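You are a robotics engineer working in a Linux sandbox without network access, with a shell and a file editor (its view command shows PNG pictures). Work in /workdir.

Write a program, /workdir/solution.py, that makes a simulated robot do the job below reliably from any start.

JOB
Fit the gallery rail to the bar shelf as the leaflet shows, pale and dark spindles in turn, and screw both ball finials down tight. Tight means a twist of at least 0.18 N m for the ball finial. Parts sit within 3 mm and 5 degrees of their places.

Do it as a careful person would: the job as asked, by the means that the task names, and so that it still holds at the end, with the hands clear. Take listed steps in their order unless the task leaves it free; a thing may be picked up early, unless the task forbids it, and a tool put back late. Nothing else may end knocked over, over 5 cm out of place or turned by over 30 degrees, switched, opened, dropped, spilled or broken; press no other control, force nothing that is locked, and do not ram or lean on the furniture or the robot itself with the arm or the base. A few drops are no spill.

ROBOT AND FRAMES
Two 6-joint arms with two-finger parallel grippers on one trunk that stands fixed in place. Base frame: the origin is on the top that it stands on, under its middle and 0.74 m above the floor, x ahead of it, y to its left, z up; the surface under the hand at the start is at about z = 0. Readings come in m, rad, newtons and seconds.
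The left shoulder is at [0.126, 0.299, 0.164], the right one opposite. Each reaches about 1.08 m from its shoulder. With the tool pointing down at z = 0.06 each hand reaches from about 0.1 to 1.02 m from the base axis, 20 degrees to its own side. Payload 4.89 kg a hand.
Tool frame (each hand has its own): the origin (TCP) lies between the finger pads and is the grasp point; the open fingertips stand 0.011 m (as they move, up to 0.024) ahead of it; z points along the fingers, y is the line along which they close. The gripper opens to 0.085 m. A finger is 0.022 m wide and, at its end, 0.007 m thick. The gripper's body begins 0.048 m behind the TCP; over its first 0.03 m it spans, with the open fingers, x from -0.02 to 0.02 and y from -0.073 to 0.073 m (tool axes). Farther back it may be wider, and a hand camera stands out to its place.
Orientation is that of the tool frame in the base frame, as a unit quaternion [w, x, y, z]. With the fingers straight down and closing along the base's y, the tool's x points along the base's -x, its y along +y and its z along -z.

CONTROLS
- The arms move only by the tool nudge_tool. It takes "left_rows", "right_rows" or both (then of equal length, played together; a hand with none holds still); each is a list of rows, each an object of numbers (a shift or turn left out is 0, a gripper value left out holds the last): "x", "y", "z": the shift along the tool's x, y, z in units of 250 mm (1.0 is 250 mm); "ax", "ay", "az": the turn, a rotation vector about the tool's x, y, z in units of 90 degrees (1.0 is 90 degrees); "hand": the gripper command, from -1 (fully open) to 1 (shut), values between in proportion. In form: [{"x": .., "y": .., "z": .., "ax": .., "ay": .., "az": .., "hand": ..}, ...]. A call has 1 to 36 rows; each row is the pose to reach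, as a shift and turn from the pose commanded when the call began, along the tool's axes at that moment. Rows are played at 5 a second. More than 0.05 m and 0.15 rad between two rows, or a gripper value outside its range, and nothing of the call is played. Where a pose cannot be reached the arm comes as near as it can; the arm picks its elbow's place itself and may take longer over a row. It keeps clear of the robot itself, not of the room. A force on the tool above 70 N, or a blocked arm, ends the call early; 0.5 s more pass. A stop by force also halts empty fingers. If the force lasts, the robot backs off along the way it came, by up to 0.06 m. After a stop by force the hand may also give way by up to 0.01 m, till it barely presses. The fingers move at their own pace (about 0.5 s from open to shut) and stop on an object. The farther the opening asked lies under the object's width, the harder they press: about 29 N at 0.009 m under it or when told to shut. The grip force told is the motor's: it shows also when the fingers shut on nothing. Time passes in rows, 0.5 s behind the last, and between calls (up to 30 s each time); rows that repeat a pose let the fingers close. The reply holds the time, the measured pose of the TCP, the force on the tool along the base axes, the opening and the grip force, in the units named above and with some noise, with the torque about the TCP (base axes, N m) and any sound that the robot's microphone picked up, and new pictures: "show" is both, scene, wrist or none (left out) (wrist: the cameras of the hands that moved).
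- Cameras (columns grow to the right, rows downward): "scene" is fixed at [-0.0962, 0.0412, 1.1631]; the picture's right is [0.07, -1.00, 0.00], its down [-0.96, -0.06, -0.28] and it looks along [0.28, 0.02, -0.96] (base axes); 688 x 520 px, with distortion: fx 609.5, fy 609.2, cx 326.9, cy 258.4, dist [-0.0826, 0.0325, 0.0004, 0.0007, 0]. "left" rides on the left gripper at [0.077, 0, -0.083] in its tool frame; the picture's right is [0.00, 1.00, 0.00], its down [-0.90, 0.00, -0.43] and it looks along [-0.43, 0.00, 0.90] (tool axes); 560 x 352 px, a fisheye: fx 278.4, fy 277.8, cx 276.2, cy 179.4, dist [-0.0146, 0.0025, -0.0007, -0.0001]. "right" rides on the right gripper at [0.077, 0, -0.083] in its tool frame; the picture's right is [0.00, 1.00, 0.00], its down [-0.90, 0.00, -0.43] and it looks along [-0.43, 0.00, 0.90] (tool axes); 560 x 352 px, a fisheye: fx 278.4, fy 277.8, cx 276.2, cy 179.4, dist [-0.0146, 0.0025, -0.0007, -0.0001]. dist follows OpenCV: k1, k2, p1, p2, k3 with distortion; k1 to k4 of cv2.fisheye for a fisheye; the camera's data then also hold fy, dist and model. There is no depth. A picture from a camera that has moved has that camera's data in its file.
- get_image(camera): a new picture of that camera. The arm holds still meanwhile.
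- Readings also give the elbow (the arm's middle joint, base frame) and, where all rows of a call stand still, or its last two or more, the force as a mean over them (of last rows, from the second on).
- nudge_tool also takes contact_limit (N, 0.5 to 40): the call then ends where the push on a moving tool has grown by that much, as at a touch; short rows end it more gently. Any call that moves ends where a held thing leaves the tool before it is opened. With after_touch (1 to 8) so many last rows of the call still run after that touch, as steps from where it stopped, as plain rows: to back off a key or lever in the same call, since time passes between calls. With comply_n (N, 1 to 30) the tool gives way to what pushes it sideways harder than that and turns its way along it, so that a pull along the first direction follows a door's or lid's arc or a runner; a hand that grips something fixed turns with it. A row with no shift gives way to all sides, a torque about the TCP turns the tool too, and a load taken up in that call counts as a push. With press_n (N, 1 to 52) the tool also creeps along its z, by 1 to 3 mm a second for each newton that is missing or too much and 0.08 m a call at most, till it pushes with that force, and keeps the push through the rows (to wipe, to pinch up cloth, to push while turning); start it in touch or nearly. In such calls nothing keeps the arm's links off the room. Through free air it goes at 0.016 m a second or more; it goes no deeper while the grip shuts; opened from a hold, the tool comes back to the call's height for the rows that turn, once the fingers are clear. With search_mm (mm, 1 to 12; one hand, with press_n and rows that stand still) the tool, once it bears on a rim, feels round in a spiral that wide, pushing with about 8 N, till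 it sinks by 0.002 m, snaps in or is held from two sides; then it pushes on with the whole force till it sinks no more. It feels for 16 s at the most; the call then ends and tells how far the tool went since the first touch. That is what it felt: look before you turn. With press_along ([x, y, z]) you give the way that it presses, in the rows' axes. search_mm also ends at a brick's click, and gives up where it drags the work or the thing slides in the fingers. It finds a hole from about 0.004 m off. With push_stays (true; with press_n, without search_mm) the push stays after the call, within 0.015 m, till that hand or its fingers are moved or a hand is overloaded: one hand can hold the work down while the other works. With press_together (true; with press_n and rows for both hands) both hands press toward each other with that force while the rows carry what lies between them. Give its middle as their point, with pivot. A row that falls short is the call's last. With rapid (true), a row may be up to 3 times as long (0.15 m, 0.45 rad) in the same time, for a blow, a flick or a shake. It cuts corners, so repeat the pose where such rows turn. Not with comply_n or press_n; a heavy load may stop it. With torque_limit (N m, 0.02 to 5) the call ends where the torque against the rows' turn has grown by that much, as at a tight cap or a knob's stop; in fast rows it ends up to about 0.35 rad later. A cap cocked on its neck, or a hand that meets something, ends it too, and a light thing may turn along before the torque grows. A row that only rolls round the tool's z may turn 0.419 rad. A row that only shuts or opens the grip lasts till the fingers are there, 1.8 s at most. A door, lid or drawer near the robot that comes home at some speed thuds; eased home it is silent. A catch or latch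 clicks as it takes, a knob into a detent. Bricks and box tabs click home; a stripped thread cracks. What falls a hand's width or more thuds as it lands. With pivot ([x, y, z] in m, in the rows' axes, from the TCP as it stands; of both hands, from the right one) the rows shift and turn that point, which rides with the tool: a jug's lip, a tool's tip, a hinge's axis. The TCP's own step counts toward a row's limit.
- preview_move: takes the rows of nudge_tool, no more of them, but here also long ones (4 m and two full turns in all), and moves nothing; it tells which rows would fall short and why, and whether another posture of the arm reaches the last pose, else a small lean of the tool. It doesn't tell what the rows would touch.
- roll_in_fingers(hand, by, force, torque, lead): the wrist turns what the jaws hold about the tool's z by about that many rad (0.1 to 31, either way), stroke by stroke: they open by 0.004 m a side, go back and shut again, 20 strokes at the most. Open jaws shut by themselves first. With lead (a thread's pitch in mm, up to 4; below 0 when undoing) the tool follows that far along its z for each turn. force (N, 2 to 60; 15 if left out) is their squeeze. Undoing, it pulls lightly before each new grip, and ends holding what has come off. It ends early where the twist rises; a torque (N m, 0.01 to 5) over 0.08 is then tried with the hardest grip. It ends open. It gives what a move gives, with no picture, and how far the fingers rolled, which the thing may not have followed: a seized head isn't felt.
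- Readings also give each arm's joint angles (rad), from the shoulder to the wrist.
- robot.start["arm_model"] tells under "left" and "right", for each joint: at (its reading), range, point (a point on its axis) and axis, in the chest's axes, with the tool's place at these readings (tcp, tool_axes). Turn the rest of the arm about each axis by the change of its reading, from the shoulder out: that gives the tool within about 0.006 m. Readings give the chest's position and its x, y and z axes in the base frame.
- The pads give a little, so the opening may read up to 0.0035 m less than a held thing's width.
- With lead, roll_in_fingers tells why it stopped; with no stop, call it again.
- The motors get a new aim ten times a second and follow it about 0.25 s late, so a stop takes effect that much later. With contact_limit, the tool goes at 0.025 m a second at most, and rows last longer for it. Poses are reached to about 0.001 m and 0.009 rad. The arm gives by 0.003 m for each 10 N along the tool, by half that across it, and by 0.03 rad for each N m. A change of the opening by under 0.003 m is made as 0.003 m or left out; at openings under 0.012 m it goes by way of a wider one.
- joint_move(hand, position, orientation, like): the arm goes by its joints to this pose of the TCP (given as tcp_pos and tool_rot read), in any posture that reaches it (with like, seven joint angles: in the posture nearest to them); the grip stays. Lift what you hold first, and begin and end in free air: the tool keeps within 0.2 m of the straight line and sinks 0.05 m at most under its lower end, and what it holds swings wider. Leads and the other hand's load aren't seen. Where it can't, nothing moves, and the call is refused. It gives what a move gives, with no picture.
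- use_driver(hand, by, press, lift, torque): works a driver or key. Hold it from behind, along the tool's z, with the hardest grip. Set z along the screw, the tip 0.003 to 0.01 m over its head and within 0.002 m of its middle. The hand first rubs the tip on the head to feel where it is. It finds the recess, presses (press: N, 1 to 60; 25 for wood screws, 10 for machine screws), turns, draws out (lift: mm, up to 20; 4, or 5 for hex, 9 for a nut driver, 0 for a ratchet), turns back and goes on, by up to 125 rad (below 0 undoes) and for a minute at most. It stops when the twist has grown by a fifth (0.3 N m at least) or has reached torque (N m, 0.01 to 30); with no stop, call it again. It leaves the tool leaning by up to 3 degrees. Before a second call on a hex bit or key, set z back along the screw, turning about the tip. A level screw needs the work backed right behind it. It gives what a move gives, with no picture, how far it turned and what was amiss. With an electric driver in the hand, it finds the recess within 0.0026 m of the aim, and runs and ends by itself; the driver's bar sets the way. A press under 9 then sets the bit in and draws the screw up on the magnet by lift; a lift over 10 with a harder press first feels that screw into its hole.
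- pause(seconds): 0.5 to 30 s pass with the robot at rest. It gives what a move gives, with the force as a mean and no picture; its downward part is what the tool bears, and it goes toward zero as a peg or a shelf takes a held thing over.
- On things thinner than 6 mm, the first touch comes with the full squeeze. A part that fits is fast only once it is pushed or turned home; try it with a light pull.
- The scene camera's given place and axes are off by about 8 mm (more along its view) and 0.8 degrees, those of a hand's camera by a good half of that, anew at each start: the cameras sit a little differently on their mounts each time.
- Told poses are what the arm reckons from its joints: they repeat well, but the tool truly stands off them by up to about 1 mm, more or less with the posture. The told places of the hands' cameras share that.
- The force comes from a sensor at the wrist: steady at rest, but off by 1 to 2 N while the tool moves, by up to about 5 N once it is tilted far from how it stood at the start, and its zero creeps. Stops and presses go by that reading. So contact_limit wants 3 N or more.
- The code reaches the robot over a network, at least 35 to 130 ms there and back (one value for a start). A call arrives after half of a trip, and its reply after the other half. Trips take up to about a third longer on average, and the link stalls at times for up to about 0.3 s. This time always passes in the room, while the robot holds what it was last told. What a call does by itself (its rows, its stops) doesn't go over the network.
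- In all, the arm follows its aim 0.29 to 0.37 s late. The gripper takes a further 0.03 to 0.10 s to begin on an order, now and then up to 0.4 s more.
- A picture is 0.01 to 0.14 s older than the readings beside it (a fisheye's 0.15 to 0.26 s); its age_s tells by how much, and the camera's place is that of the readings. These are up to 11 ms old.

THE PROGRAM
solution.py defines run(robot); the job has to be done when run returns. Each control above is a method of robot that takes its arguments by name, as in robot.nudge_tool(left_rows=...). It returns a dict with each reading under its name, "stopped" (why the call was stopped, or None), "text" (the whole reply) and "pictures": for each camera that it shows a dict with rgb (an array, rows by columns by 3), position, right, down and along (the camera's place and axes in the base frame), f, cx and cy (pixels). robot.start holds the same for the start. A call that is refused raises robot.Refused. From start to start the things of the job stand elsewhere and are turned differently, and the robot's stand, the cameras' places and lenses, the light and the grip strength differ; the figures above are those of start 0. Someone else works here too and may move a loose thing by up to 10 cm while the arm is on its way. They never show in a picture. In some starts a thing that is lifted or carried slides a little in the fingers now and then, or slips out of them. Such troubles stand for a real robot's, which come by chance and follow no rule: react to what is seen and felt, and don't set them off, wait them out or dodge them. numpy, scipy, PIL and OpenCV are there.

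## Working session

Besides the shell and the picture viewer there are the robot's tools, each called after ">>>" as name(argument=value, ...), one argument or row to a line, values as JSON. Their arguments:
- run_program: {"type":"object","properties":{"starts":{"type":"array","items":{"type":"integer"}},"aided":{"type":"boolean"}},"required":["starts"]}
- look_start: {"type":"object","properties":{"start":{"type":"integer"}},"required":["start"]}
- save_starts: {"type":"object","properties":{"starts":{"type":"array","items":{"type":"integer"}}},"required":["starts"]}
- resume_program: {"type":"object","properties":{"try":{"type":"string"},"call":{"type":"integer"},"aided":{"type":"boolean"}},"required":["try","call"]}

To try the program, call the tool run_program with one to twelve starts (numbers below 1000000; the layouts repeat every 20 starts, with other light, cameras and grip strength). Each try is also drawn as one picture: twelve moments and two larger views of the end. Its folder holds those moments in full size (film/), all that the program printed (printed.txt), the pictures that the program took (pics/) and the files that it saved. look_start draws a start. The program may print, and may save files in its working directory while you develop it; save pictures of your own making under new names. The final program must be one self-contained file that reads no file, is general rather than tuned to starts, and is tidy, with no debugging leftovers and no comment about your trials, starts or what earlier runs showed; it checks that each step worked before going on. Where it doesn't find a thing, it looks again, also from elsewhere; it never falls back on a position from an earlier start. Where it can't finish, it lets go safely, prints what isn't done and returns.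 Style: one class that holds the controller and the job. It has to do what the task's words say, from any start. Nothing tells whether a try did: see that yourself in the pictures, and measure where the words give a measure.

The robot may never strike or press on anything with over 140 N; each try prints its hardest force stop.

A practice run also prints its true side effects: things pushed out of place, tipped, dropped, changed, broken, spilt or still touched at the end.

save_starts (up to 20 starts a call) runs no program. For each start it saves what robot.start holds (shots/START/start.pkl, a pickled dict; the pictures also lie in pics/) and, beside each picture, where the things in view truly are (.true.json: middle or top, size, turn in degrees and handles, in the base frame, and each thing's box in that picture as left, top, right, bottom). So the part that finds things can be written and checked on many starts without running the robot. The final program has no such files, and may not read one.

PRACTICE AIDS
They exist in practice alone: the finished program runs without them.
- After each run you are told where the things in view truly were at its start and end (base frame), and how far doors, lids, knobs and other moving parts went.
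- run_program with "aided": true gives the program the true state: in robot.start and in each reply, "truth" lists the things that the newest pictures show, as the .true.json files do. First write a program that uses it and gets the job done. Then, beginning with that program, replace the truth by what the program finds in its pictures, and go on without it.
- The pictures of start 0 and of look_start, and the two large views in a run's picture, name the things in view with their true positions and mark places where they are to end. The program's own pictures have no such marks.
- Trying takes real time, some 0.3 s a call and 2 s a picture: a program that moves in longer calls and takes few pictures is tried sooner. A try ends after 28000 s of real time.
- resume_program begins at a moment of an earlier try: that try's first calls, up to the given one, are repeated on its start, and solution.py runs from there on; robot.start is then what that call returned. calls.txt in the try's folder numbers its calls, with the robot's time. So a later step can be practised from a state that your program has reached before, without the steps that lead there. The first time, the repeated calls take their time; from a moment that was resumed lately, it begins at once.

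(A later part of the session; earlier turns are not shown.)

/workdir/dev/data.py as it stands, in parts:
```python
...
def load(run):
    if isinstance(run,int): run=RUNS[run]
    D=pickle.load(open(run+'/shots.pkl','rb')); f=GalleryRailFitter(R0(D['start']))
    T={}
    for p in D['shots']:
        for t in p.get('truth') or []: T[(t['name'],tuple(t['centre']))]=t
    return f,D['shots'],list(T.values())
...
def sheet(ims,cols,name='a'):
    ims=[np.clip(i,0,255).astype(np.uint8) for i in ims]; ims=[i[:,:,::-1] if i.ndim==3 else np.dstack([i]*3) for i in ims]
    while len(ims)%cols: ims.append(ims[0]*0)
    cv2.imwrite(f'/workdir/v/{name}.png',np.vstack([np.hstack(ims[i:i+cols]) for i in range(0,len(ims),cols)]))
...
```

```bash
cd /workdir && ls runs/021_start9 && wc runs/021_start9/log.txt && cut -c1-200 runs/021_start9/log.txt | head -170
```

```text
calls.txt
film
film.png
log.txt
pics
printed.txt
shots.pkl
solution.py
  943 12205 62334 runs/021_start9/log.txt
[14 37 #5] calibrated left 0.9981 [-0.8  0.4 -4.3 -4.1  9.3  2.2  3.   4.7  0.4  2.9 -0.5] [0.2 0.1 0. ]
[16 42 #6] leaflet 0.8722 [ 0.4 -0.3  0. ] -91.5
[22 54 #9]   found end post [ 259.  -267.9   40.8] t0 m0.82 err[-0.  -0.9  1.8] tilt 0
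[22 54 #9]   found end post [ 271.3 -179.3   41. ] t0 m0.89 err[1.3 0.7 2. ] tilt 0
[22 54 #9]   found ball finial [ 292.4 -143.    17.5] t0 m0.88 err[-0.6  0.   0.5] tilt 0
[22 54 #9]   found ball finial [ 170.6 -155.4   22.3] t77 m0.84 err[-0.4 -0.4  0.3] tilt 81
[22 54 #9]   rejected dark spindle [ 237.9 -116.7   11.7] t90 m0.19 err[ -12.1 -506.7  -41.3] tilt 0
[22 54 #9]   rejected dark spindle [ 193.7 -117.2    2.6] t89 m0.33 err[ -56.3 -507.2  -50.4] tilt 0
[22 54 #9]   rejected dark spindle [ 118.7 -469.3    1.8] t102 m0.26 err[-131.3 -859.3  -51.2] tilt 0
[22 54 #9]   rejected dark spindle [ 411.8 -494.1  100.8] t136 m0.20 err[ 161.8 -884.1   47.8] tilt 0
[22 54 #9]   rejected dark spindle [ 276.4 -453.9   93.7] t140 m0.08 err[  26.4 -843.9   40.7] tilt 0
[22 54 #9]   rejected dark spindle [ 334.5 -482.6  100.3] t134 m0.07 err[  84.5 -872.6   47.3] tilt 0
[22 54 #9]   rejected dark spindle [ 390.5 -497.    95.7] t34 m0.03 err[ 140.5 -887.    42.7] tilt 0
[22 54 #9]   rejected dark spindle [ 361.8 -460.9   77.4] t126 m0.15 err[ 111.8 -850.9   24.4] tilt 0
[22 54 #9]   rejected dark spindle [ 269.4 -491.7   62.5] t122 m0.02 err[  19.4 -881.7    9.5] tilt 0
[22 54 #9]   rejected dark spindle [ 222.1 -471.4   48.4] t114 m0.13 err[ -27.9 -861.4   -4.6] tilt 0
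[22 54 #9]   rejected dark spindle [ 178.4 -506.9   87.4] t24 m0.08 err[ -71.6 -896.9   34.4] tilt 0
[34 90 #14] calibrated right 1.0 [ 4.   0.1 -4.7 -3.   9.1  2.9 -2.4  4.7 -0.1  0.2 -0.2] [0.1 0.1 0. ]
[42 102 #18]   found hand rail [380.4 410.   23.1] t0 m0.80 err[-0.6 -2.   2.1] tilt 0
[42 102 #18]   found pale spindle [190.  339.2  53.6] t0 m0.87 err[-0.  -0.8  0.6] tilt 0
[42 102 #18]   found pale spindle [190.1 389.2  53.8] t0 m0.88 err[ 0.1 -0.8  0.8] tilt 0
[42 102 #18]   found pale spindle [190.  439.6  53. ] t0 m0.86 err[-0.  -0.4 -0. ] tilt 0
[42 102 #18]   found pale spindle [190.5 488.2  58.7] t0 m0.81 err[ 0.5 -1.8  5.7] tilt 0
[42 102 #18]   found dark spindle [249.7 390.4  51.4] t0 m0.75 err[-0.3  0.4 -1.6] tilt 0
[42 102 #18]   rejected dark spindle [250.2 464.7  56.2] t62 m0.47 err[ 0.2 24.7  3.2] tilt 0
[42 102 #18]   found dark spindle [249.8 440.5  52.9] t0 m0.71 err[-0.2  0.5 -0.1] tilt 0
[42 102 #18]   rejected dark spindle [145.8 416.3  39.9] t83 m0.25 err[-104.2  -23.7  -13.1] tilt 0
[42 102 #18]   rejected dark spindle [513.7 602.   68.6] t92 m0.17 err[263.7 112.   15.6] tilt 0
[42 102 #18]   rejected dark spindle [143.7 392.2  24.4] t104 m0.16 err[-106.3    2.2  -28.6] tilt 0
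[42 102 #18]   rejected dark spindle [256.6 308.4   2.7] t0 m0.25 err[  6.6 -81.6 -50.3] tilt 0
[42 102 #18]   rejected dark spindle [285.3 424.7   4.7] t29 m0.19 err[ 35.3 -15.3 -48.3] tilt 0
[42 102 #18]   rejected dark spindle [365.  323.2  16. ] t17 m0.16 err[115.  -66.8 -37. ] tilt 0
[42 102 #18]   rejected dark spindle [ 74.9 336.8  15.9] t55 m0.12 err[-175.1  -53.2  -37.1] tilt 0
[42 102 #18]   rejected dark spindle [475.4 605.1  68.2] t83 m0.20 err[225.4 115.1  15.2] tilt 0
[42 102 #18] STEP pale spindle 0.126 1
[48 114 #21]   found pale spindle [189.8 339.7  52.4] t0 m0.80 err[-0.2 -0.3 -0.6] tilt 0
[48 114 #21] move right lean -0 open 32 cost 0.0/0.4 to seat [154.  -34.1  65.4] t0
[50 118 #22]   still 0.74
[52 123 #22]   gripped 0.0143 [ 0.2 -1.3  0.6] [ 0.1 -0.1  0. ]
[55 128 #23] shelf 0.99 [-0.3 -0.1  0. ] 0.06
[58 132 #23]   lined up [ 0.1 -0.2 29.6] 0.2
[59 136 #23]   sank [12.4  0.2  9.9] [-0.2 -0.1  0.1]
[60 136 #24] shelf 0.95 [-0.1 -0.1  0. ] 0.03
[60 136 #24]   in hand foot dx -16.4 dy 0.4 dz 2.3 tilt 14.1 err[-3.4  5.1  0.3] tilt 0 0.24
[61 137 #24]   lined up [ 0.1  0.3 13.7] 0.2
[62 141 #24]   hop [0.1 0.3] [ 0.3  0.5 -0.1] [ 0.2 -0.3 -0.1]
[66 147 #25] shelf 0.97 [0.4 0.2 0. ] -0.09
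[66 147 #25]   seat pale spindle 0.126 0.72
[66 147 #25] STEP pale spindle 0.042 1
[72 165 #28]   found pale spindle [189.7 389.6  51.4] t0 m0.91 err[-0.3 -0.4 -1.6] tilt 0
[72 165 #28] move right lean -12 open 32 cost 0.2/0.4 to seat [151.3  49.9  65.4] t0
[74 172 #29]   still 0.8
[76 177 #29]   gripped 0.0143 [0.2 0.3 0.4] [ 0.8 -0.6 -1.2]
[79 184 #30] shelf 0.97 [ 0. -0.  0.] 0.08
[82 187 #30]   lined up [-0.6  0.3 29.9] 0.2
[83 191 #30]   sank [11.7  1.1  9.2] [-0.6 -1.6  0.4]
[84 191 #31] shelf 0.91 [0.2 0.1 0. ] 0.01
[84 191 #31]   in hand foot dx -3.2 dy -0.2 dz 0.9 tilt 3.2 err[-0.7 -0.5 -0.6] tilt 2 0.84
[86 193 #31]   lined up [ 0.4 -0.2 14.3] 0.6
[87 196 #31]   hop [ 0.4 -0.2] [-0.7  0.1  8.9] [-1.6 -0.2  0.2]
[88 198 #31]   hop [-0.6 -0.2] [ 0.7 -0.5 10.3] [-0.6 -0.9  0.1]
[89 200 #31]   hop [0.4 0.8] [ 0.9  0.4 10.1] [ 0.  -0.8  0.1]
[90 203 #31]   hop [-0.6 -1.2] [-0.5 -0.3  9. ] [-0.3 -0.4  0.2]
[91 206 #31]   hop [-0.6  0.8] [-0.9 -0.1  0.4] [-0.1 -1.3 -0.1]
[95 212 #32] shelf 0.99 [-0.1 -0.3  0. ] -0.1
[95 212 #32]   seat pale spindle 0.126 0.77
[95 212 #32]   seat pale spindle 0.042 0.66
[95 212 #32] STEP pale spindle -0.042 1
[101 226 #35]   found pale spindle [189.8 439.9  51.9] t0 m0.90 err[-0.2 -0.1 -1.1] tilt 0
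[101 226 #35] move right lean -25 open 32 cost 0.4/0.7 to seat [148.7 133.6  65.4] t0
[103 231 #36]   still 0.81
[105 236 #36] SETBACK the fingers stopped 10 mm short of the pale spindle
[105 236 #36] STEP pale spindle -0.042 2
[112 251 #39]   found pale spindle [189.8 439.9  51.7] t0 m0.89 err[-0.2 -0.1 -1.3] tilt 0
[112 251 #39] move right lean -12 open 32 cost 0.7/0.8 to seat [148.7 133.6  65.4] t0
[114 256 #40]   still 0.81
[116 261 #40]   gripped 0.0143 [ 0.7 -0.1  1.4] [-0.2  0.7  0.2]
[119 266 #41] shelf 0.95 [0.2 0.1 0. ] 0.12
[121 269 #41]   lined up [-0.  -0.2 29.6] 0.2
[122 272 #41]   sank [12.1  0.3  9.1] [-0.1 -1.1 -0.3]
[123 272 #42] shelf 0.9 [ 0.1 -0.   0. ] 0.07
[123 272 #42]   in hand foot dx -0.6 dy -0.1 dz 0.9 tilt 1.1 err[ 0.1  0.1 -0.6] tilt 0 0.86
[124 274 #42]   lined up [-0.3  0.3 13.8] 1.1
[125 278 #42]   hop [-0.3  0.3] [-0.8  0.1  0. ] [-0.9 -1.2  0.1]
[129 283 #43] shelf 0.99 [-0.2 -0.1  0. ] -0.15
[129 283 #43]   seat pale spindle 0.126 0.79
[129 283 #43]   seat pale spindle 0.042 0.74
[129 283 #43]   seat pale spindle -0.042 0.56
[129 283 #43] STEP pale spindle -0.126 1
[135 299 #46]   found pale spindle [189.9 489.7  51.9] t0 m0.91 err[-0.1 -0.3 -1.1] tilt 0
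[135 299 #46] move right lean -25 open 32 cost 0.4/0.8 to seat [146.1 217.5  65.4] t0
[137 307 #47]   still 0.82
[139 312 #47]   gripped 0.0143 [0.7 0.8 1.5] [ 1.6 -0.4 -0.2]
[141 315 #47] STOPPED nudge_tool stopped in row 5 (right hand): the held thing left the tool; the commanded pose is now the measured one
[141 315 #47] SETBACK the right arm was stopped on its way: stopped in row 5 (right hand): the held thing left the tool; the commanded pose is now the measured one
[141 315 #47] STEP pale spindle -0.126 2
[145 325 #48] shelf 0.99 [-0.2  0.7  0. ] 0.02
[145 325 #48]   seat pale spindle 0.126 0.21
[151 334 #51]   closer 0.67
[151 334 #51]   seat pale spindle 0.042 0.78
[151 334 #51]   seat pale spindle -0.042 0.68
[151 334 #51]   seat pale spindle -0.126 0.0
[157 346 #54]   closer -0.0
[163 355 #57]   found pale spindle [203.8 424.7  28.9] t90 m0.91 err[-0.2 -0.3 -1.1] tilt 92
[163 355 #57]   rejected dark spindle [134.7 428.2   8.5] t69 m0.16 err[-115.3   38.2  -44.5] tilt 0
[163 355 #57]   rejected dark spindle [131.8 431.2   6.4] t101 m0.13 err[-118.2   41.2  -46.6] tilt 0
[163 355 #57]   found dark spindle [261.9 433.9  52.8] t20 m0.68 err[-0.1 -0.1 -1.2] tilt 21
[163 355 #57]   found dark spindle [250.  390.   51.7] t0 m0.68 err[ 0.   0.  -1.3] tilt 0
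[163 355 #57]   found dark spindle [250.1 490.7  51.7] t0 m0.68 err[ 0.1  0.7 -1.3] tilt 0
[170 374 #60]   found pale spindle [203.6 424.9  29. ] t91 m0.85 err[-0.4 -0.1 -1. ] tilt 92
[170 374 #60] move left lean -45 open 24 cost 3.9/5.3 to seat [145.8 218.2  65.4] t0
[170 374 #60] NOT ARRIVED left [ 26.  -16.4 150.7 104.1 129.3 -67.9] [  1.5  -4.  133.   92.2 114.   18.6] ['taken']
[170 374 #60] SETBACK the hand did not get to the pale spindle
[170 374 #60] STEP pale spindle -0.126 3
[173 380 #61] NOT ARRIVED left [ -44.9  -33.3  140.9   84.5   93.7 -132.1] [  1.5  -4.1 133.1  92.3 114.   18.5] ['taken']
[173 380 #61] NOT ARRIVED left [-47.9 -43.2 143.5  82.8  96.  162.8] [  1.5  -4.1 133.1  92.3 114.   18.5] ['taken']
[177 388 #63]   found pale spindle [203.6 424.9  29. ] t91 m0.86 err[-0.4 -0.1 -1. ] tilt 92
[177 388 #63] move left lean -45 open 24 cost 6.9/8.2 to seat [145.8 218.2  65.4] t0
[177 388 #63] NOT ARRIVED left [ 25.8 -16.7 150.7 104.3 129.2 -68.3] [ 25.3 -28.9 149.4 104.6 123.8   4.8] ['taken']
[177 388 #63] SETBACK the hand did not get to the pale spindle
[177 388 #63] STEP pale spindle -0.126 4
[184 400 #66]   found pale spindle [203.7 424.9  29.1] t91 m0.83 err[-0.3 -0.1 -0.9] tilt 92
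[184 400 #66] move left lean -45 open 24 cost 9.9/11.2 to seat [145.8 218.2  65.4] t0
[184 400 #66] NOT ARRIVED left [ 25.9 -16.4 150.6 104.1 129.2 -68. ] [ 19.5   0.5 134.7  92.5 119.6 -28.7] ['taken']
[184 400 #66] SETBACK the hand did not get to the pale spindle
[184 400 #66] STEP pale spindle -0.126 5
[187 406 #67] NOT ARRIVED left [ -44.9  -33.3  140.9   84.5   93.7 -132.1] [ 19.5   0.5 134.6  92.5 119.6 -28.7] ['taken']
[187 406 #67] NOT ARRIVED left [-47.9 -43.2 143.4  82.8  96.  162.8] [ 19.5   0.5 134.6  92.5 119.6 -28.7] ['taken']
[191 413 #69]   found pale spindle [203.7 424.9  29.2] t91 m0.84 err[-0.3 -0.1 -0.8] tilt 92
[191 413 #69] move left lean -45 open 24 cost 12.9/14.3 to seat [145.8 218.2  65.4] t0
[191 413 #69] NOT ARRIVED left [ 25.7 -16.6 150.7 104.2 129.1 -68.3] [ 25.4 -29.2 149.4 104.5 123.8   4.8] ['taken']
[191 413 #69] SETBACK the hand did not get to the pale spindle
[191 413 #69] STEP pale spindle -0.126 6
[200 439 #72]   found pale spindle [203.8 424.9  29.6] t91 m0.92 err[-0.2 -0.1 -0.4] tilt 92
[200 439 #72] move left lean -45 open 24 cost 16.0/17.7 to seat [145.8 218.2  65.4] t0
[203 453 #73]   still 0.77
[205 457 #73]   gripped 0.0151 [-0.3 -0.1  0.8] [ 0.7 -1.3  0.3]
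[206 459 #73] NOT ARRIVED left [   3.8  -18.6  137.4   75.3   76.9 -166.5] [ 21.6 -22.8 152.5 103.1 131.3 -73.2] ["left joints allow a turn about the tool's z of: [1.745, -4.189]"]
[206 459 #73] NOT ARRIVED left [ 44.7  -2.1 124.4  78.4 100.8 169. ] [ 21.6 -22.8 152.5 103.1 131.3 -73.2] ["left joints allow a turn about the tool's z of: [1.745, -4.189]"]
[206 459 #73] NOT ARRIVED left [   3.8  -18.6  137.4   75.3   76.9 -166.5] [ 21.6 -22.8 152.5 103.1 131.3 -73.2] ["left joints allow a turn about the tool's z of: [1.745, -4.189]"]
[206 459 #73] NOT ARRIVED left [ 44.7  -2.1 124.4  78.4 100.8 169. ] [ 21.6 -22.8 152.5 103.1 131.3 -73.2] ["left joints allow a turn about the tool's z of: [1.745, -4.189]"]
[206 459 #73] NOT ARRIVED left [   3.8  -18.6  137.4   75.3   76.9 -166.5] [ 21.6 -22.8 152.5 103.1 131.3 -73.2] ["left joints allow a turn about the tool's z of: [1.745, -4.189]"]
[206 459 #73] SETBACK the pale spindle could not be brought to its seat
[206 459 #73] STEP pale spindle -0.126 7
[210 475 #73]   set down [ 0.1 -1.3 -0.3] [-0.9 -0.9  0.9]
[218 493 #76]   found pale spindle [403.2  54.4   9.2] t92 m0.86 err[-0.8  0.4  1.2] tilt 92
[218 493 #76] move left lean 55 open 32 cost 0.6/1.9 to seat [145.8 218.2  65.4] t0
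[220 496 #77]   still 0.76
[222 501 #77]   gripped 0.0148 [-0.3 -0.3  0.4] [-0.3 -0.3 -0.3]
[225 508 #78] shelf 0.81 [0.7 0.9 0.4] -0.4
[228 512 #78]   lined up [ 0.4 -0.8 30.2] 0.3
[229 516 #78]   sank [12.2 -0.7 10. ] [-1.  -0.7  0.5]
[230 516 #79] shelf 0.95 [4.4 0.3 0. ] -0.61
[230 516 #79]   in hand foot dx 17.9 dy 0.5 dz 2.5 tilt 13.9 err[-6.   3.7  1.1] tilt 1 0.57
[233 520 #79]   lined up [ 0.3  0.5 14.6] 0.3
[234 522 #79]   hop [ 0.3 -0.5] [ 0.3 -1.3  9.9] [-0.8 -0.3  0.6]
[235 524 #79]   hop [0.3 0.5] [0.6 0.7 9.9] [-1.4 -0.3  1.5]
[236 526 #79]   hop [-0.7  0.5] [-0.3  1.   9.8] [-0.7 -0.2  0.9]
[237 528 #79]   hop [ 1.3 -0.5] [ 1.3 -1.2  9.8] [-1.3 -0.4  0.6]
[238 530 #79]   hop [-0.7 -0.5] [-0.5 -0.2  9.8] [-0.2 -0.8  1. ]
[239 532 #79]   hop [1.3 0.5] [1.3 0.9 9.6] [-1.  -0.3  1. ]
[240 535 #79]   hop [-1.7  0.5] [-1.9  0.9  9.6] [-1.2 -0.1  1.1]
[241 537 #79]   hop [-0.7  1.5] [-0.6  1.7  9.7] [-0.8 -0.9  1.5]
[242 539 #79]   hop [ 1.3 -1.5] [ 1.3 -1.   9.9] [-0.9 -0.6  0.9]
[243 541 #79]   hop [ 0.3 -1.5] [ 0.3 -0.8  9.7] [-0.4 -0.2  1.1]
[244 544 #79]   hop [-1.7  1.5] [-1.8  0.7  9.6] [-1.1  0.   1.1]
[245 546 #79]   hop [0.3 1.5] [0.3 2.2 9.3] [-1.  -0.2  0.8]
[246 548 #79]   hop [ 2.3 -0.5] [ 2.3 -1.2  9.6] [-0.9  0.1  1.1]
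[247 550 #79]   hop [-1.7 -0.5] [-1.9 -0.4  9.7] [-0.3 -0.7  0.8]
[248 552 #79]   hop [ 2.3 -1.5] [ 2.4 -1.2  9.6] [-0.8 -0.6  0.9]
```

View /workdir/runs/021_start9/film.png

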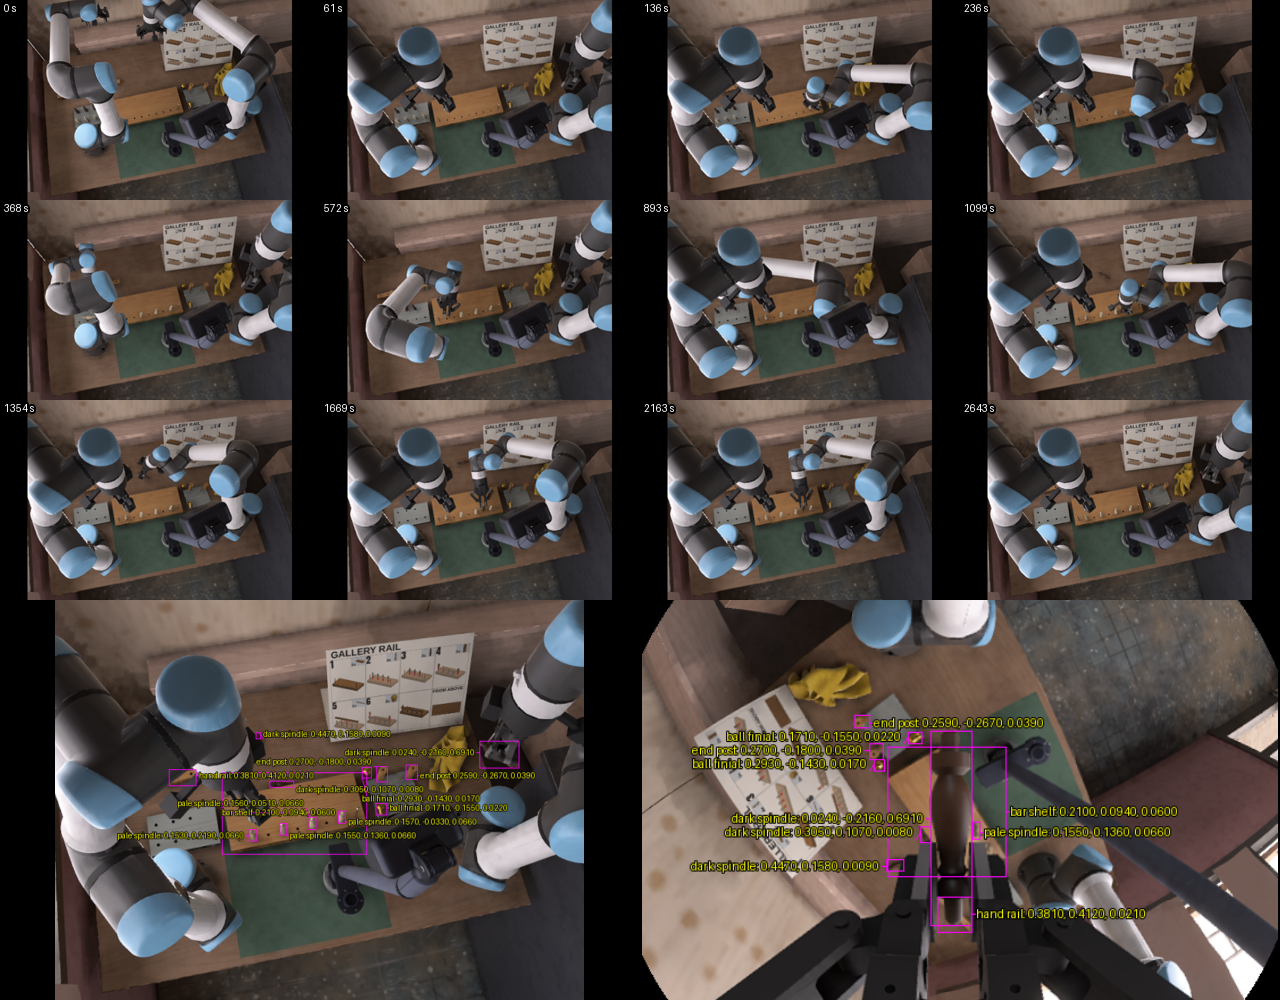

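```bash
cd /workdir && grep -v "  hop\|rejected" runs/021_start9/log.txt | cut -c1-170 | sed -n '128,260p'; cat dev/data.py
```

```text
[253 561 #79]   sank [12.1 -0.1  9.4] [-0.7 -0.2  0.7]
[254 561 #80] shelf 0.92 [0.  0.2 0. ] -0.01
[254 561 #80]   in hand foot dx 3.3 dy 0.1 dz 0.7 tilt 3.8 err[-8.3  5.6  0.9] tilt 14 0.68
[255 563 #80]   lined up [ 0.4 -0.3 12.9] 0.1
[266 588 #80]   sank [1.4 1.1 7.9] [-0.4 -0.5  0.2]
[269 594 #80]   sank [-0.2 -2.   7.7] [-0.3 -0.1  1. ]
[271 598 #80]   sank [-1.4  2.1  7.6] [-0.7 -0.6  0.4]
[273 602 #80]   sank [3.  0.3 7.6] [-1.1 -0.5  1.1]
[275 606 #80]   sank [ 1.9 -1.8  7.2] [-0.4 -0.6  0.7]
[277 610 #80]   sank [-0.5  1.6  7. ] [-0.3 -0.5  0.2]
[278 612 #80] SETBACK the spindle did not find its hole
[278 612 #80] STEP pale spindle -0.126 8
[280 618 #80] STOPPED nudge_tool stopped in row 15 (left hand): the held thing left the tool; the commanded pose is now the measured one
[280 618 #80] SETBACK the left arm was stopped on its way: stopped in row 15 (left hand): the held thing left the tool; the commanded pose is now the measured one
[280 618 #80] STEP pale spindle -0.126 9
[285 626 #81] shelf 0.99 [ 0.6 -0.2  0. ] 0.03
[285 626 #81]   seat pale spindle 0.126 0.18
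[291 635 #84]   closer 0.66
[291 635 #84]   seat pale spindle 0.042 0.75
[291 635 #84]   seat pale spindle -0.042 0.67
[291 635 #84]   seat pale spindle -0.126 0.0
[297 645 #87]   closer -0.01
[303 653 #90]   found pale spindle [476.1  56.5   9.9] t92 m0.90 err[0.1 0.5 0.9] tilt 92
[311 681 #93]   found pale spindle [475.9  55.9   9.1] t92 m0.90 err[-0.1 -0.1  0.1] tilt 92
[311 681 #93] move right lean -55 open 32 cost 0.8/1.8 to seat [153.7 219.4  65.9] t0
[313 686 #94]   still 0.86
[315 691 #94]   gripped 0.0148 [ 0.  -1.8 -1.8] [ 0.4 -0.1  1. ]
[318 698 #95] shelf 0.98 [-1.1 -0.6 -0.4] -0.14
[321 702 #95]   lined up [ 0.4 -0.5 30.4] 0.0
[322 705 #95]   sank [12.6 -0.2 10.3] [2.  1.7 2.7]
[323 705 #96] shelf 0.87 [0.2 0.  0. ] -0.08
[323 705 #96]   in hand foot dx -16.9 dy -0.2 dz 2.0 tilt 14.1 err[-6.1  1.5  0.4] tilt 0 0.35
[324 707 #96]   lined up [-0.1  0.4 14.1] 0.3
[331 724 #96]   sank [-0.9 -0.4  7.5] [1.3 1.7 1.7]
[333 728 #96]   sank [1.2 0.1 7. ] [0.8 1.4 2.2]
[335 732 #96]   sank [-2.   0.1  6.7] [1.6 1.2 2.7]
[337 737 #96]   sank [0.5 0.8 6.1] [1.  1.7 1.7]
[339 741 #96]   sank [-1.5  1.9  5.4] [1.4 1.1 2.1]
[341 746 #96]   sank [1.3 1.2 4. ] [1.3 1.6 2.3]
[345 751 #97] shelf 0.99 [-0.  0.  0.] 0.08
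[345 751 #97]   seat pale spindle 0.126 0.62
[345 751 #97]   seat pale spindle 0.042 0.78
[345 751 #97]   seat pale spindle -0.042 0.69
[345 751 #97]   seat pale spindle -0.126 -0.11
[351 764 #100]   closer -0.07
[351 764 #100] STEP pale spindle -0.126 10
[357 772 #103]   found pale spindle [ 68.7 246.    6.9] t88 m0.89 err[-0.3  0.  -2.1] tilt 92
[357 772 #103]   found ball finial [ 170.7 -155.6   22.1] t84 m0.80 err[-0.3 -0.6  0.1] tilt 81
[357 772 #103]   found ball finial [ 293.3 -139.8   19.6] t61 m0.86 err[0.3 3.2 2.6] tilt 0
[364 797 #106]   found pale spindle [ 69.4 245.3   8.5] t91 m0.95 err[ 0.4 -0.7 -0.5] tilt 92
[364 797 #106] move right lean -90 open 32 cost 0.0/2.9 to bench [400.   60.    8.7] t90
[366 802 #107]   still 0.86
[368 807 #107]   gripped 0.0148 [ 0.8 -0.5 -0.5] [ 1.4 -1.  -0.1]
[372 820 #107]   set down [ 1.   0.3 -0.6] [ 0.4 -0.7 -0.5]
[374 823 #107] STEP pale spindle -0.126 11
[380 836 #110]   found pale spindle [399.6  60.3   8.8] t93 m0.91 err[-0.4  0.3  0.8] tilt 92
[380 836 #110] move right lean -55 open 32 cost 0.9/1.9 to seat [153.1 218.8  65.4] t0
[382 844 #111]   still 0.87
[384 849 #111]   gripped 0.0148 [-0.6 -2.3 -1.1] [0.6 0.  0.8]
[387 856 #112] shelf 0.99 [-0.1  0.1  0. ] -0.06
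[388 857 #112]   lined up [ 0.2  0.2 29.7] 0.1
[389 860 #112]   sank [12.   0.8 10.1] [2.2 1.4 3.6]
[390 860 #113] shelf 0.81 [-0.5 -0.4  0. ] -0.41
[390 860 #113]   in hand foot dx -16.8 dy 0.2 dz 2.1 tilt 14.0 err[-5.8  3.   0.4] tilt 0 0.24
[393 864 #113]   lined up [-0.3  0.6 14.4] 0.0
[399 876 #114] shelf 0.99 [0.6 0.3 0. ] 0.46
[399 876 #114]   seat pale spindle 0.126 0.56
[399 876 #114]   seat pale spindle 0.042 0.78
[399 876 #114]   seat pale spindle -0.042 0.67
[399 876 #114]   seat pale spindle -0.126 0.54
[399 876 #114] STEP dark spindle 0.084 1
[405 890 #117]   found dark spindle [249.9 389.9  51.4] t0 m0.67 err[-0.1 -0.1 -1.6] tilt 0
[405 890 #117] move right lean -0 open 32 cost 0.0/0.2 to seat [156.    8.8  65.4] t0
[407 893 #118]   still 0.57
[409 897 #118]   gripped 0.0143 [ 1.1 -0.7 -0.2] [ 0.3 -0.1  0.7]
[412 903 #119] shelf 0.93 [-0.1 -0.1  0. ] -0.06
[415 907 #119]   lined up [-0.5  0.4 29.7] 0.3
[416 910 #119]   sank [11.5  1.   8.9] [ 0.7 -0.3  0.6]
[417 910 #120] shelf 0.83 [ 0.1 -0.1  0. ] -0.1
[417 910 #120]   in hand foot dx -4.3 dy 0.0 dz 1.2 tilt 4.2 err[ 0.8 -1.4 -0.6] tilt 0 0.71
[419 913 #120]   lined up [-0.3 -0.5 14.4] 0.4
[437 952 #120]   lined up [-0.4 -0.1 29.9] 0.5
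[438 955 #120]   sank [11.2 -0.2  9.9] [ 1.7 -0.8  0.6]
[439 955 #121] shelf 0.91 [0.  0.3 0. ] 0.05
[439 955 #121]   in hand foot dx -0.5 dy 0.2 dz 0.1 tilt 0.8 err[ 0.1 -0.3 -0.6] tilt 4 0.74
[441 958 #121]   lined up [-0.1  0.5 13.5] 0.8
[458 996 #121] SETBACK the spindle did not find its hole
[458 996 #121] STEP dark spindle 0.084 2
[462 1007 #121]   set down [-0.1 -0.8  2.2] [ 0.4 -1.3 -0.1]
[470 1026 #124]   found dark spindle [250.  489.9  52. ] t0 m0.73 err[-0.  -0.1 -1. ] tilt 0
[470 1026 #124] move right lean -12 open 32 cost 0.1/0.4 to seat [155.8   8.9  65.4] t0
[472 1027 #125]   still 0.7
[474 1032 #125]   gripped 0.0143 [1.7 0.1 0.6] [0.8 0.3 0.8]
[478 1043 #126] shelf 0.95 [0.1 0.4 0. ] 0.13
[480 1046 #126]   lined up [-0.2 -0.1 29.9] 0.3
[481 1049 #126]   sank [12.3  0.2  9.1] [ 0.4 -1.7 -0.1]
[482 1049 #127] shelf 0.85 [-0.1 -0.   0. ] -0.04
[482 1049 #127]   in hand foot dx -16.9 dy -0.4 dz 3.1 tilt 14.0 err[ 1.9 -7.2  0.4] tilt 0 0.71
[483 1051 #127]   lined up [-0.5  0.3 13.9] 0.4
[501 1092 #127]   lined up [ 0.2  0.2 30.5] 0.4
[502 1095 #127]   sank [12.5  0.3  8.5] [ 0.8 -0.9  0.7]
[503 1095 #128] shelf 0.94 [ 0.1 -0.5  0. ] -0.1
[503 1095 #128]   in hand foot dx -0.1 dy 0.4 dz 1.5 tilt 1.4 err[ 1.3 -6.6  0.4] tilt 14 0.64
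[506 1099 #128]   lined up [ 0.4  0.6 14.2] 0.3
[523 1136 #128] SETBACK the spindle did not find its hole
[523 1136 #128] STEP dark spindle 0.084 3
[527 1146 #128]   set down [-0.3  1.  11.9] [-0.1 -2.3 -0.5]
[535 1167 #131]   found dark spindle [261.6 433.4  52.8] t21 m0.68 err[-0.4  0.4 -1.2] tilt 21
[535 1167 #131] move right lean 12 open 32 cost 0.1/0.4 to seat [155.8   8.7  65.4] t0
[537 1172 #132]   still 0.61
[539 1176 #132]   gripped 0.0143 [ 1.1 -0.7  0.8] [ 1.  -0.5  1.4]
[542 1182 #133] shelf 0.96 [-0.7  0.2  0. ] 0.16
[544 1185 #133]   lined up [ 0.3 -0.2 29.9] 0.5
[545 1188 #133]   sank [12.2  0.3  9.2] [ 0.5 -1.  -0.1]
[546 1188 #134] shelf 0.93 [ 0.2 -0.1  0. ] 0.01
[546 1188 #134]   in hand foot dx -16.6 dy 0.9 dz 3.1 tilt 14.4 err[0.4 6.4 0.4] tilt 0 0.34
[547 1190 #134]   lined up [ 0.4 -0.4 14.1] 0.4
[557 1213 #134]   sank [1.4 1.  7.8] [ 0.  -1.7 -0.6]
[562 1225 #134]   sank [-0.2 -1.6  7.6] [-0.2 -1.8 -0.9]
[564 1230 #134]   sank [0.4 1.8 7.1] [ 0.2 -1.7 -1.2]
[566 1234 #134]   sank [-1.  -0.5  6.6] [ 0.4 -2.  -1.3]
[568 1238 #134]   sank [-2.5  0.3  6. ] [-0.1 -1.4 -0.7]
[571 1242 #134]   lined up [-0.4 -0.  30. ] 0.4
[572 1246 #134]   sank [11.7 -0.4  5.9] [ 0.5 -2.5 -0.7]
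[573 1246 #135] shelf 0.98 [0.2 0.  0. ] -0.07
[573 1246 #135]   in hand foot dx 9.6 dy 0.7 dz 4.8 tilt 7.2 err[0.2 5.5 1.8] tilt 22 0.41
[574 1247 #135]   lined up [-0.  -0.4 14. ] 0.1
[591 1283 #135] SETBACK the spindle did not find its hole
[591 1283 #135] STEP dark spindle 0.084 4
[595 1294 #135]   set down [ 0.2 -0.  18.4] [ 3.  -1.5  0.1]
[610 1326 #141] SETBACK the dark spindle was not where it had been
[610 1326 #141] STEP dark spindle 0.084 5
[618 1343 #144]   found dark spindle [411.4  72.4   7.6] t88 m0.58 err[ 1.4 -1.6 -1.4] tilt 92
import glob,pickle,re,numpy as np,cv2
from lib import *
np.set_printoptions(precision=4, suppress=True, linewidth=220)
RUNS=sorted(glob.glob('/workdir/runs/008_*')+glob.glob('/workdir/runs/009_*')+glob.glob('/workdir/runs/010_*'),key=lambda r:int(r.split('start')[-1])%20)
class R0:
    def __init__(s,st): s.start=st
def load(run):
    if isinstance(run,int): run=RUNS[run]
    D=pickle.load(open(run+'/shots.pkl','rb')); f=GalleryRailFitter(R0(D['start']))
    T={}
    for p in D['shots']:
        for t in p.get('truth') or []: T[(t['name'],tuple(t['centre']))]=t
    return f,D['shots'],list(T.values())
def views(f,S,tag=None,hand=None):
    return [f.view_of(p['hand'],p,p['opening']) for p in S if (tag is None or p['tag'] in tag.split()) and (hand is None or p['hand']==hand)]
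def sheet(ims,cols,name='a'):
    ims=[np.clip(i,0,255).astype(np.uint8) for i in ims]; ims=[i[:,:,::-1] if i.ndim==3 else np.dstack([i]*3) for i in ims]
    while len(ims)%cols: ims.append(ims[0]*0)
    cv2.imwrite(f'/workdir/v/{name}.png',np.vstack([np.hstack(ims[i:i+cols]) for i in range(0,len(ims),cols)]))
def cal(n):
    f,S,T=load(n); f.sh={}
    for hand in SIDE:
        f.sh[hand]=f.spot_shelf(views(f,S,'over',hand)[0]); f.calibrate(hand,views(f,S,'over cal',hand),f.sh[hand])
    f.shelf=f.sh['left']
    return f,S,T
def crop(v,c,r=.035,n=140):
    px=project(v,c); h=v.focus[0]*r/np.linalg.norm(c-v.eye)
    g=np.stack(np.meshgrid(np.linspace(-h,h,n),np.linspace(-h,h,n)),-1)+px
    return sample(v.rgb,g,cv2.INTER_CUBIC)
```

```bash
cd /workdir/dev && cat > t.py <<'E'
from data import *
import sys
run=glob.glob('/workdir/runs/%s*'%sys.argv[1])[0]
D=pickle.load(open(run+'/shots.pkl','rb')); S=D['shots']
ims=[]
for i in map(int,sys.argv[2:]):
    im=S[i]['rgb'][40:352,140:420].astype(np.float32).copy()
    im=cv2.resize(im,None,fx=1.15,fy=1.15)
    cv2.putText(im,str(i),(5,20),0,.7,(255,255,0),2); ims.append(im)
sheet(ims,4)
E
python t.py 021 23 30 41 78 95 119 126 133
```

```text
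(no output)
```

View /workdir/v/a.png

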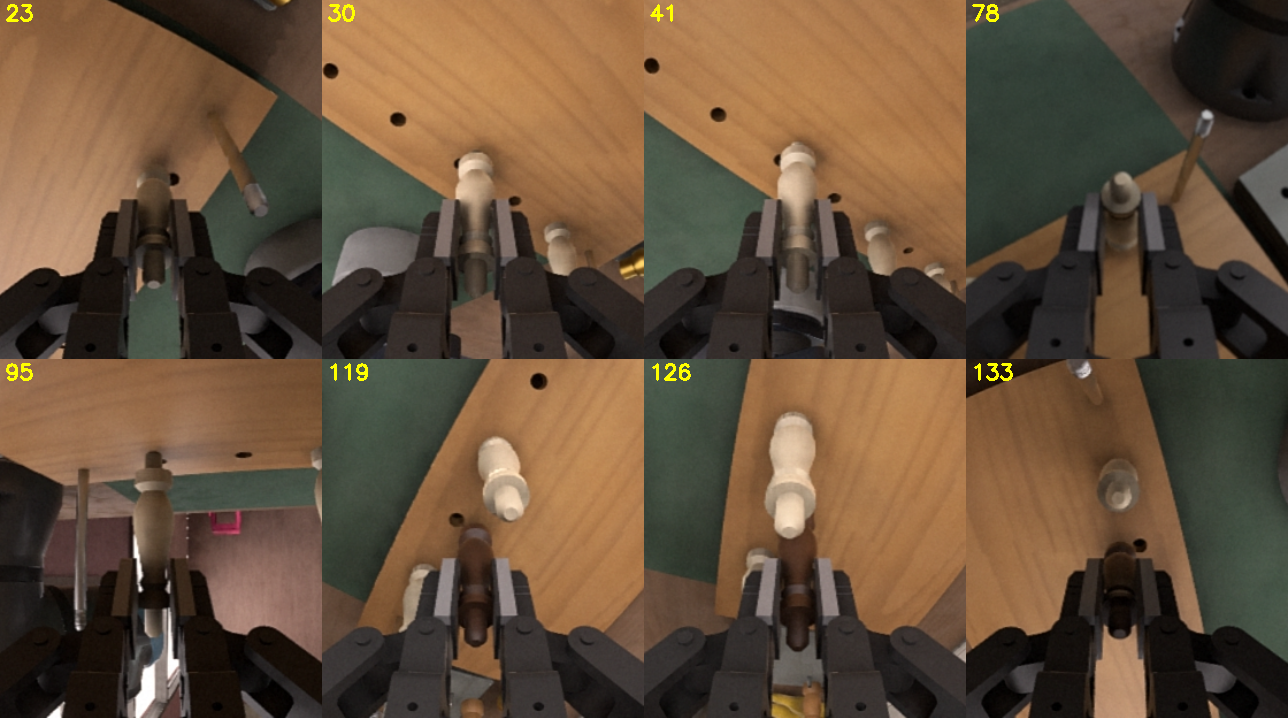

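```bash
cd /workdir && sed -n '102,106p' runs/021_start9/calls.txt | cut -c1-400; ls runs/021_start9/pics | head -5; cd dev; python t.py 021 35 39 46 28; python - <<'E'
from data import *
D=pickle.load(open('/workdir/runs/021_start9/shots.pkl','rb')); S=D['shots']
sheet([S[i]['rgb'] for i in (35,39,46,36)],2)
E
```

```text
102 231.0 s nudge_tool
103 231.1 s get_image
104 234.1 s nudge_tool
105 235.9 s nudge_tool
106 238.1 s nudge_tool
000_left.json
000_left.png
000_right.json
000_right.png
000_scene.json
```

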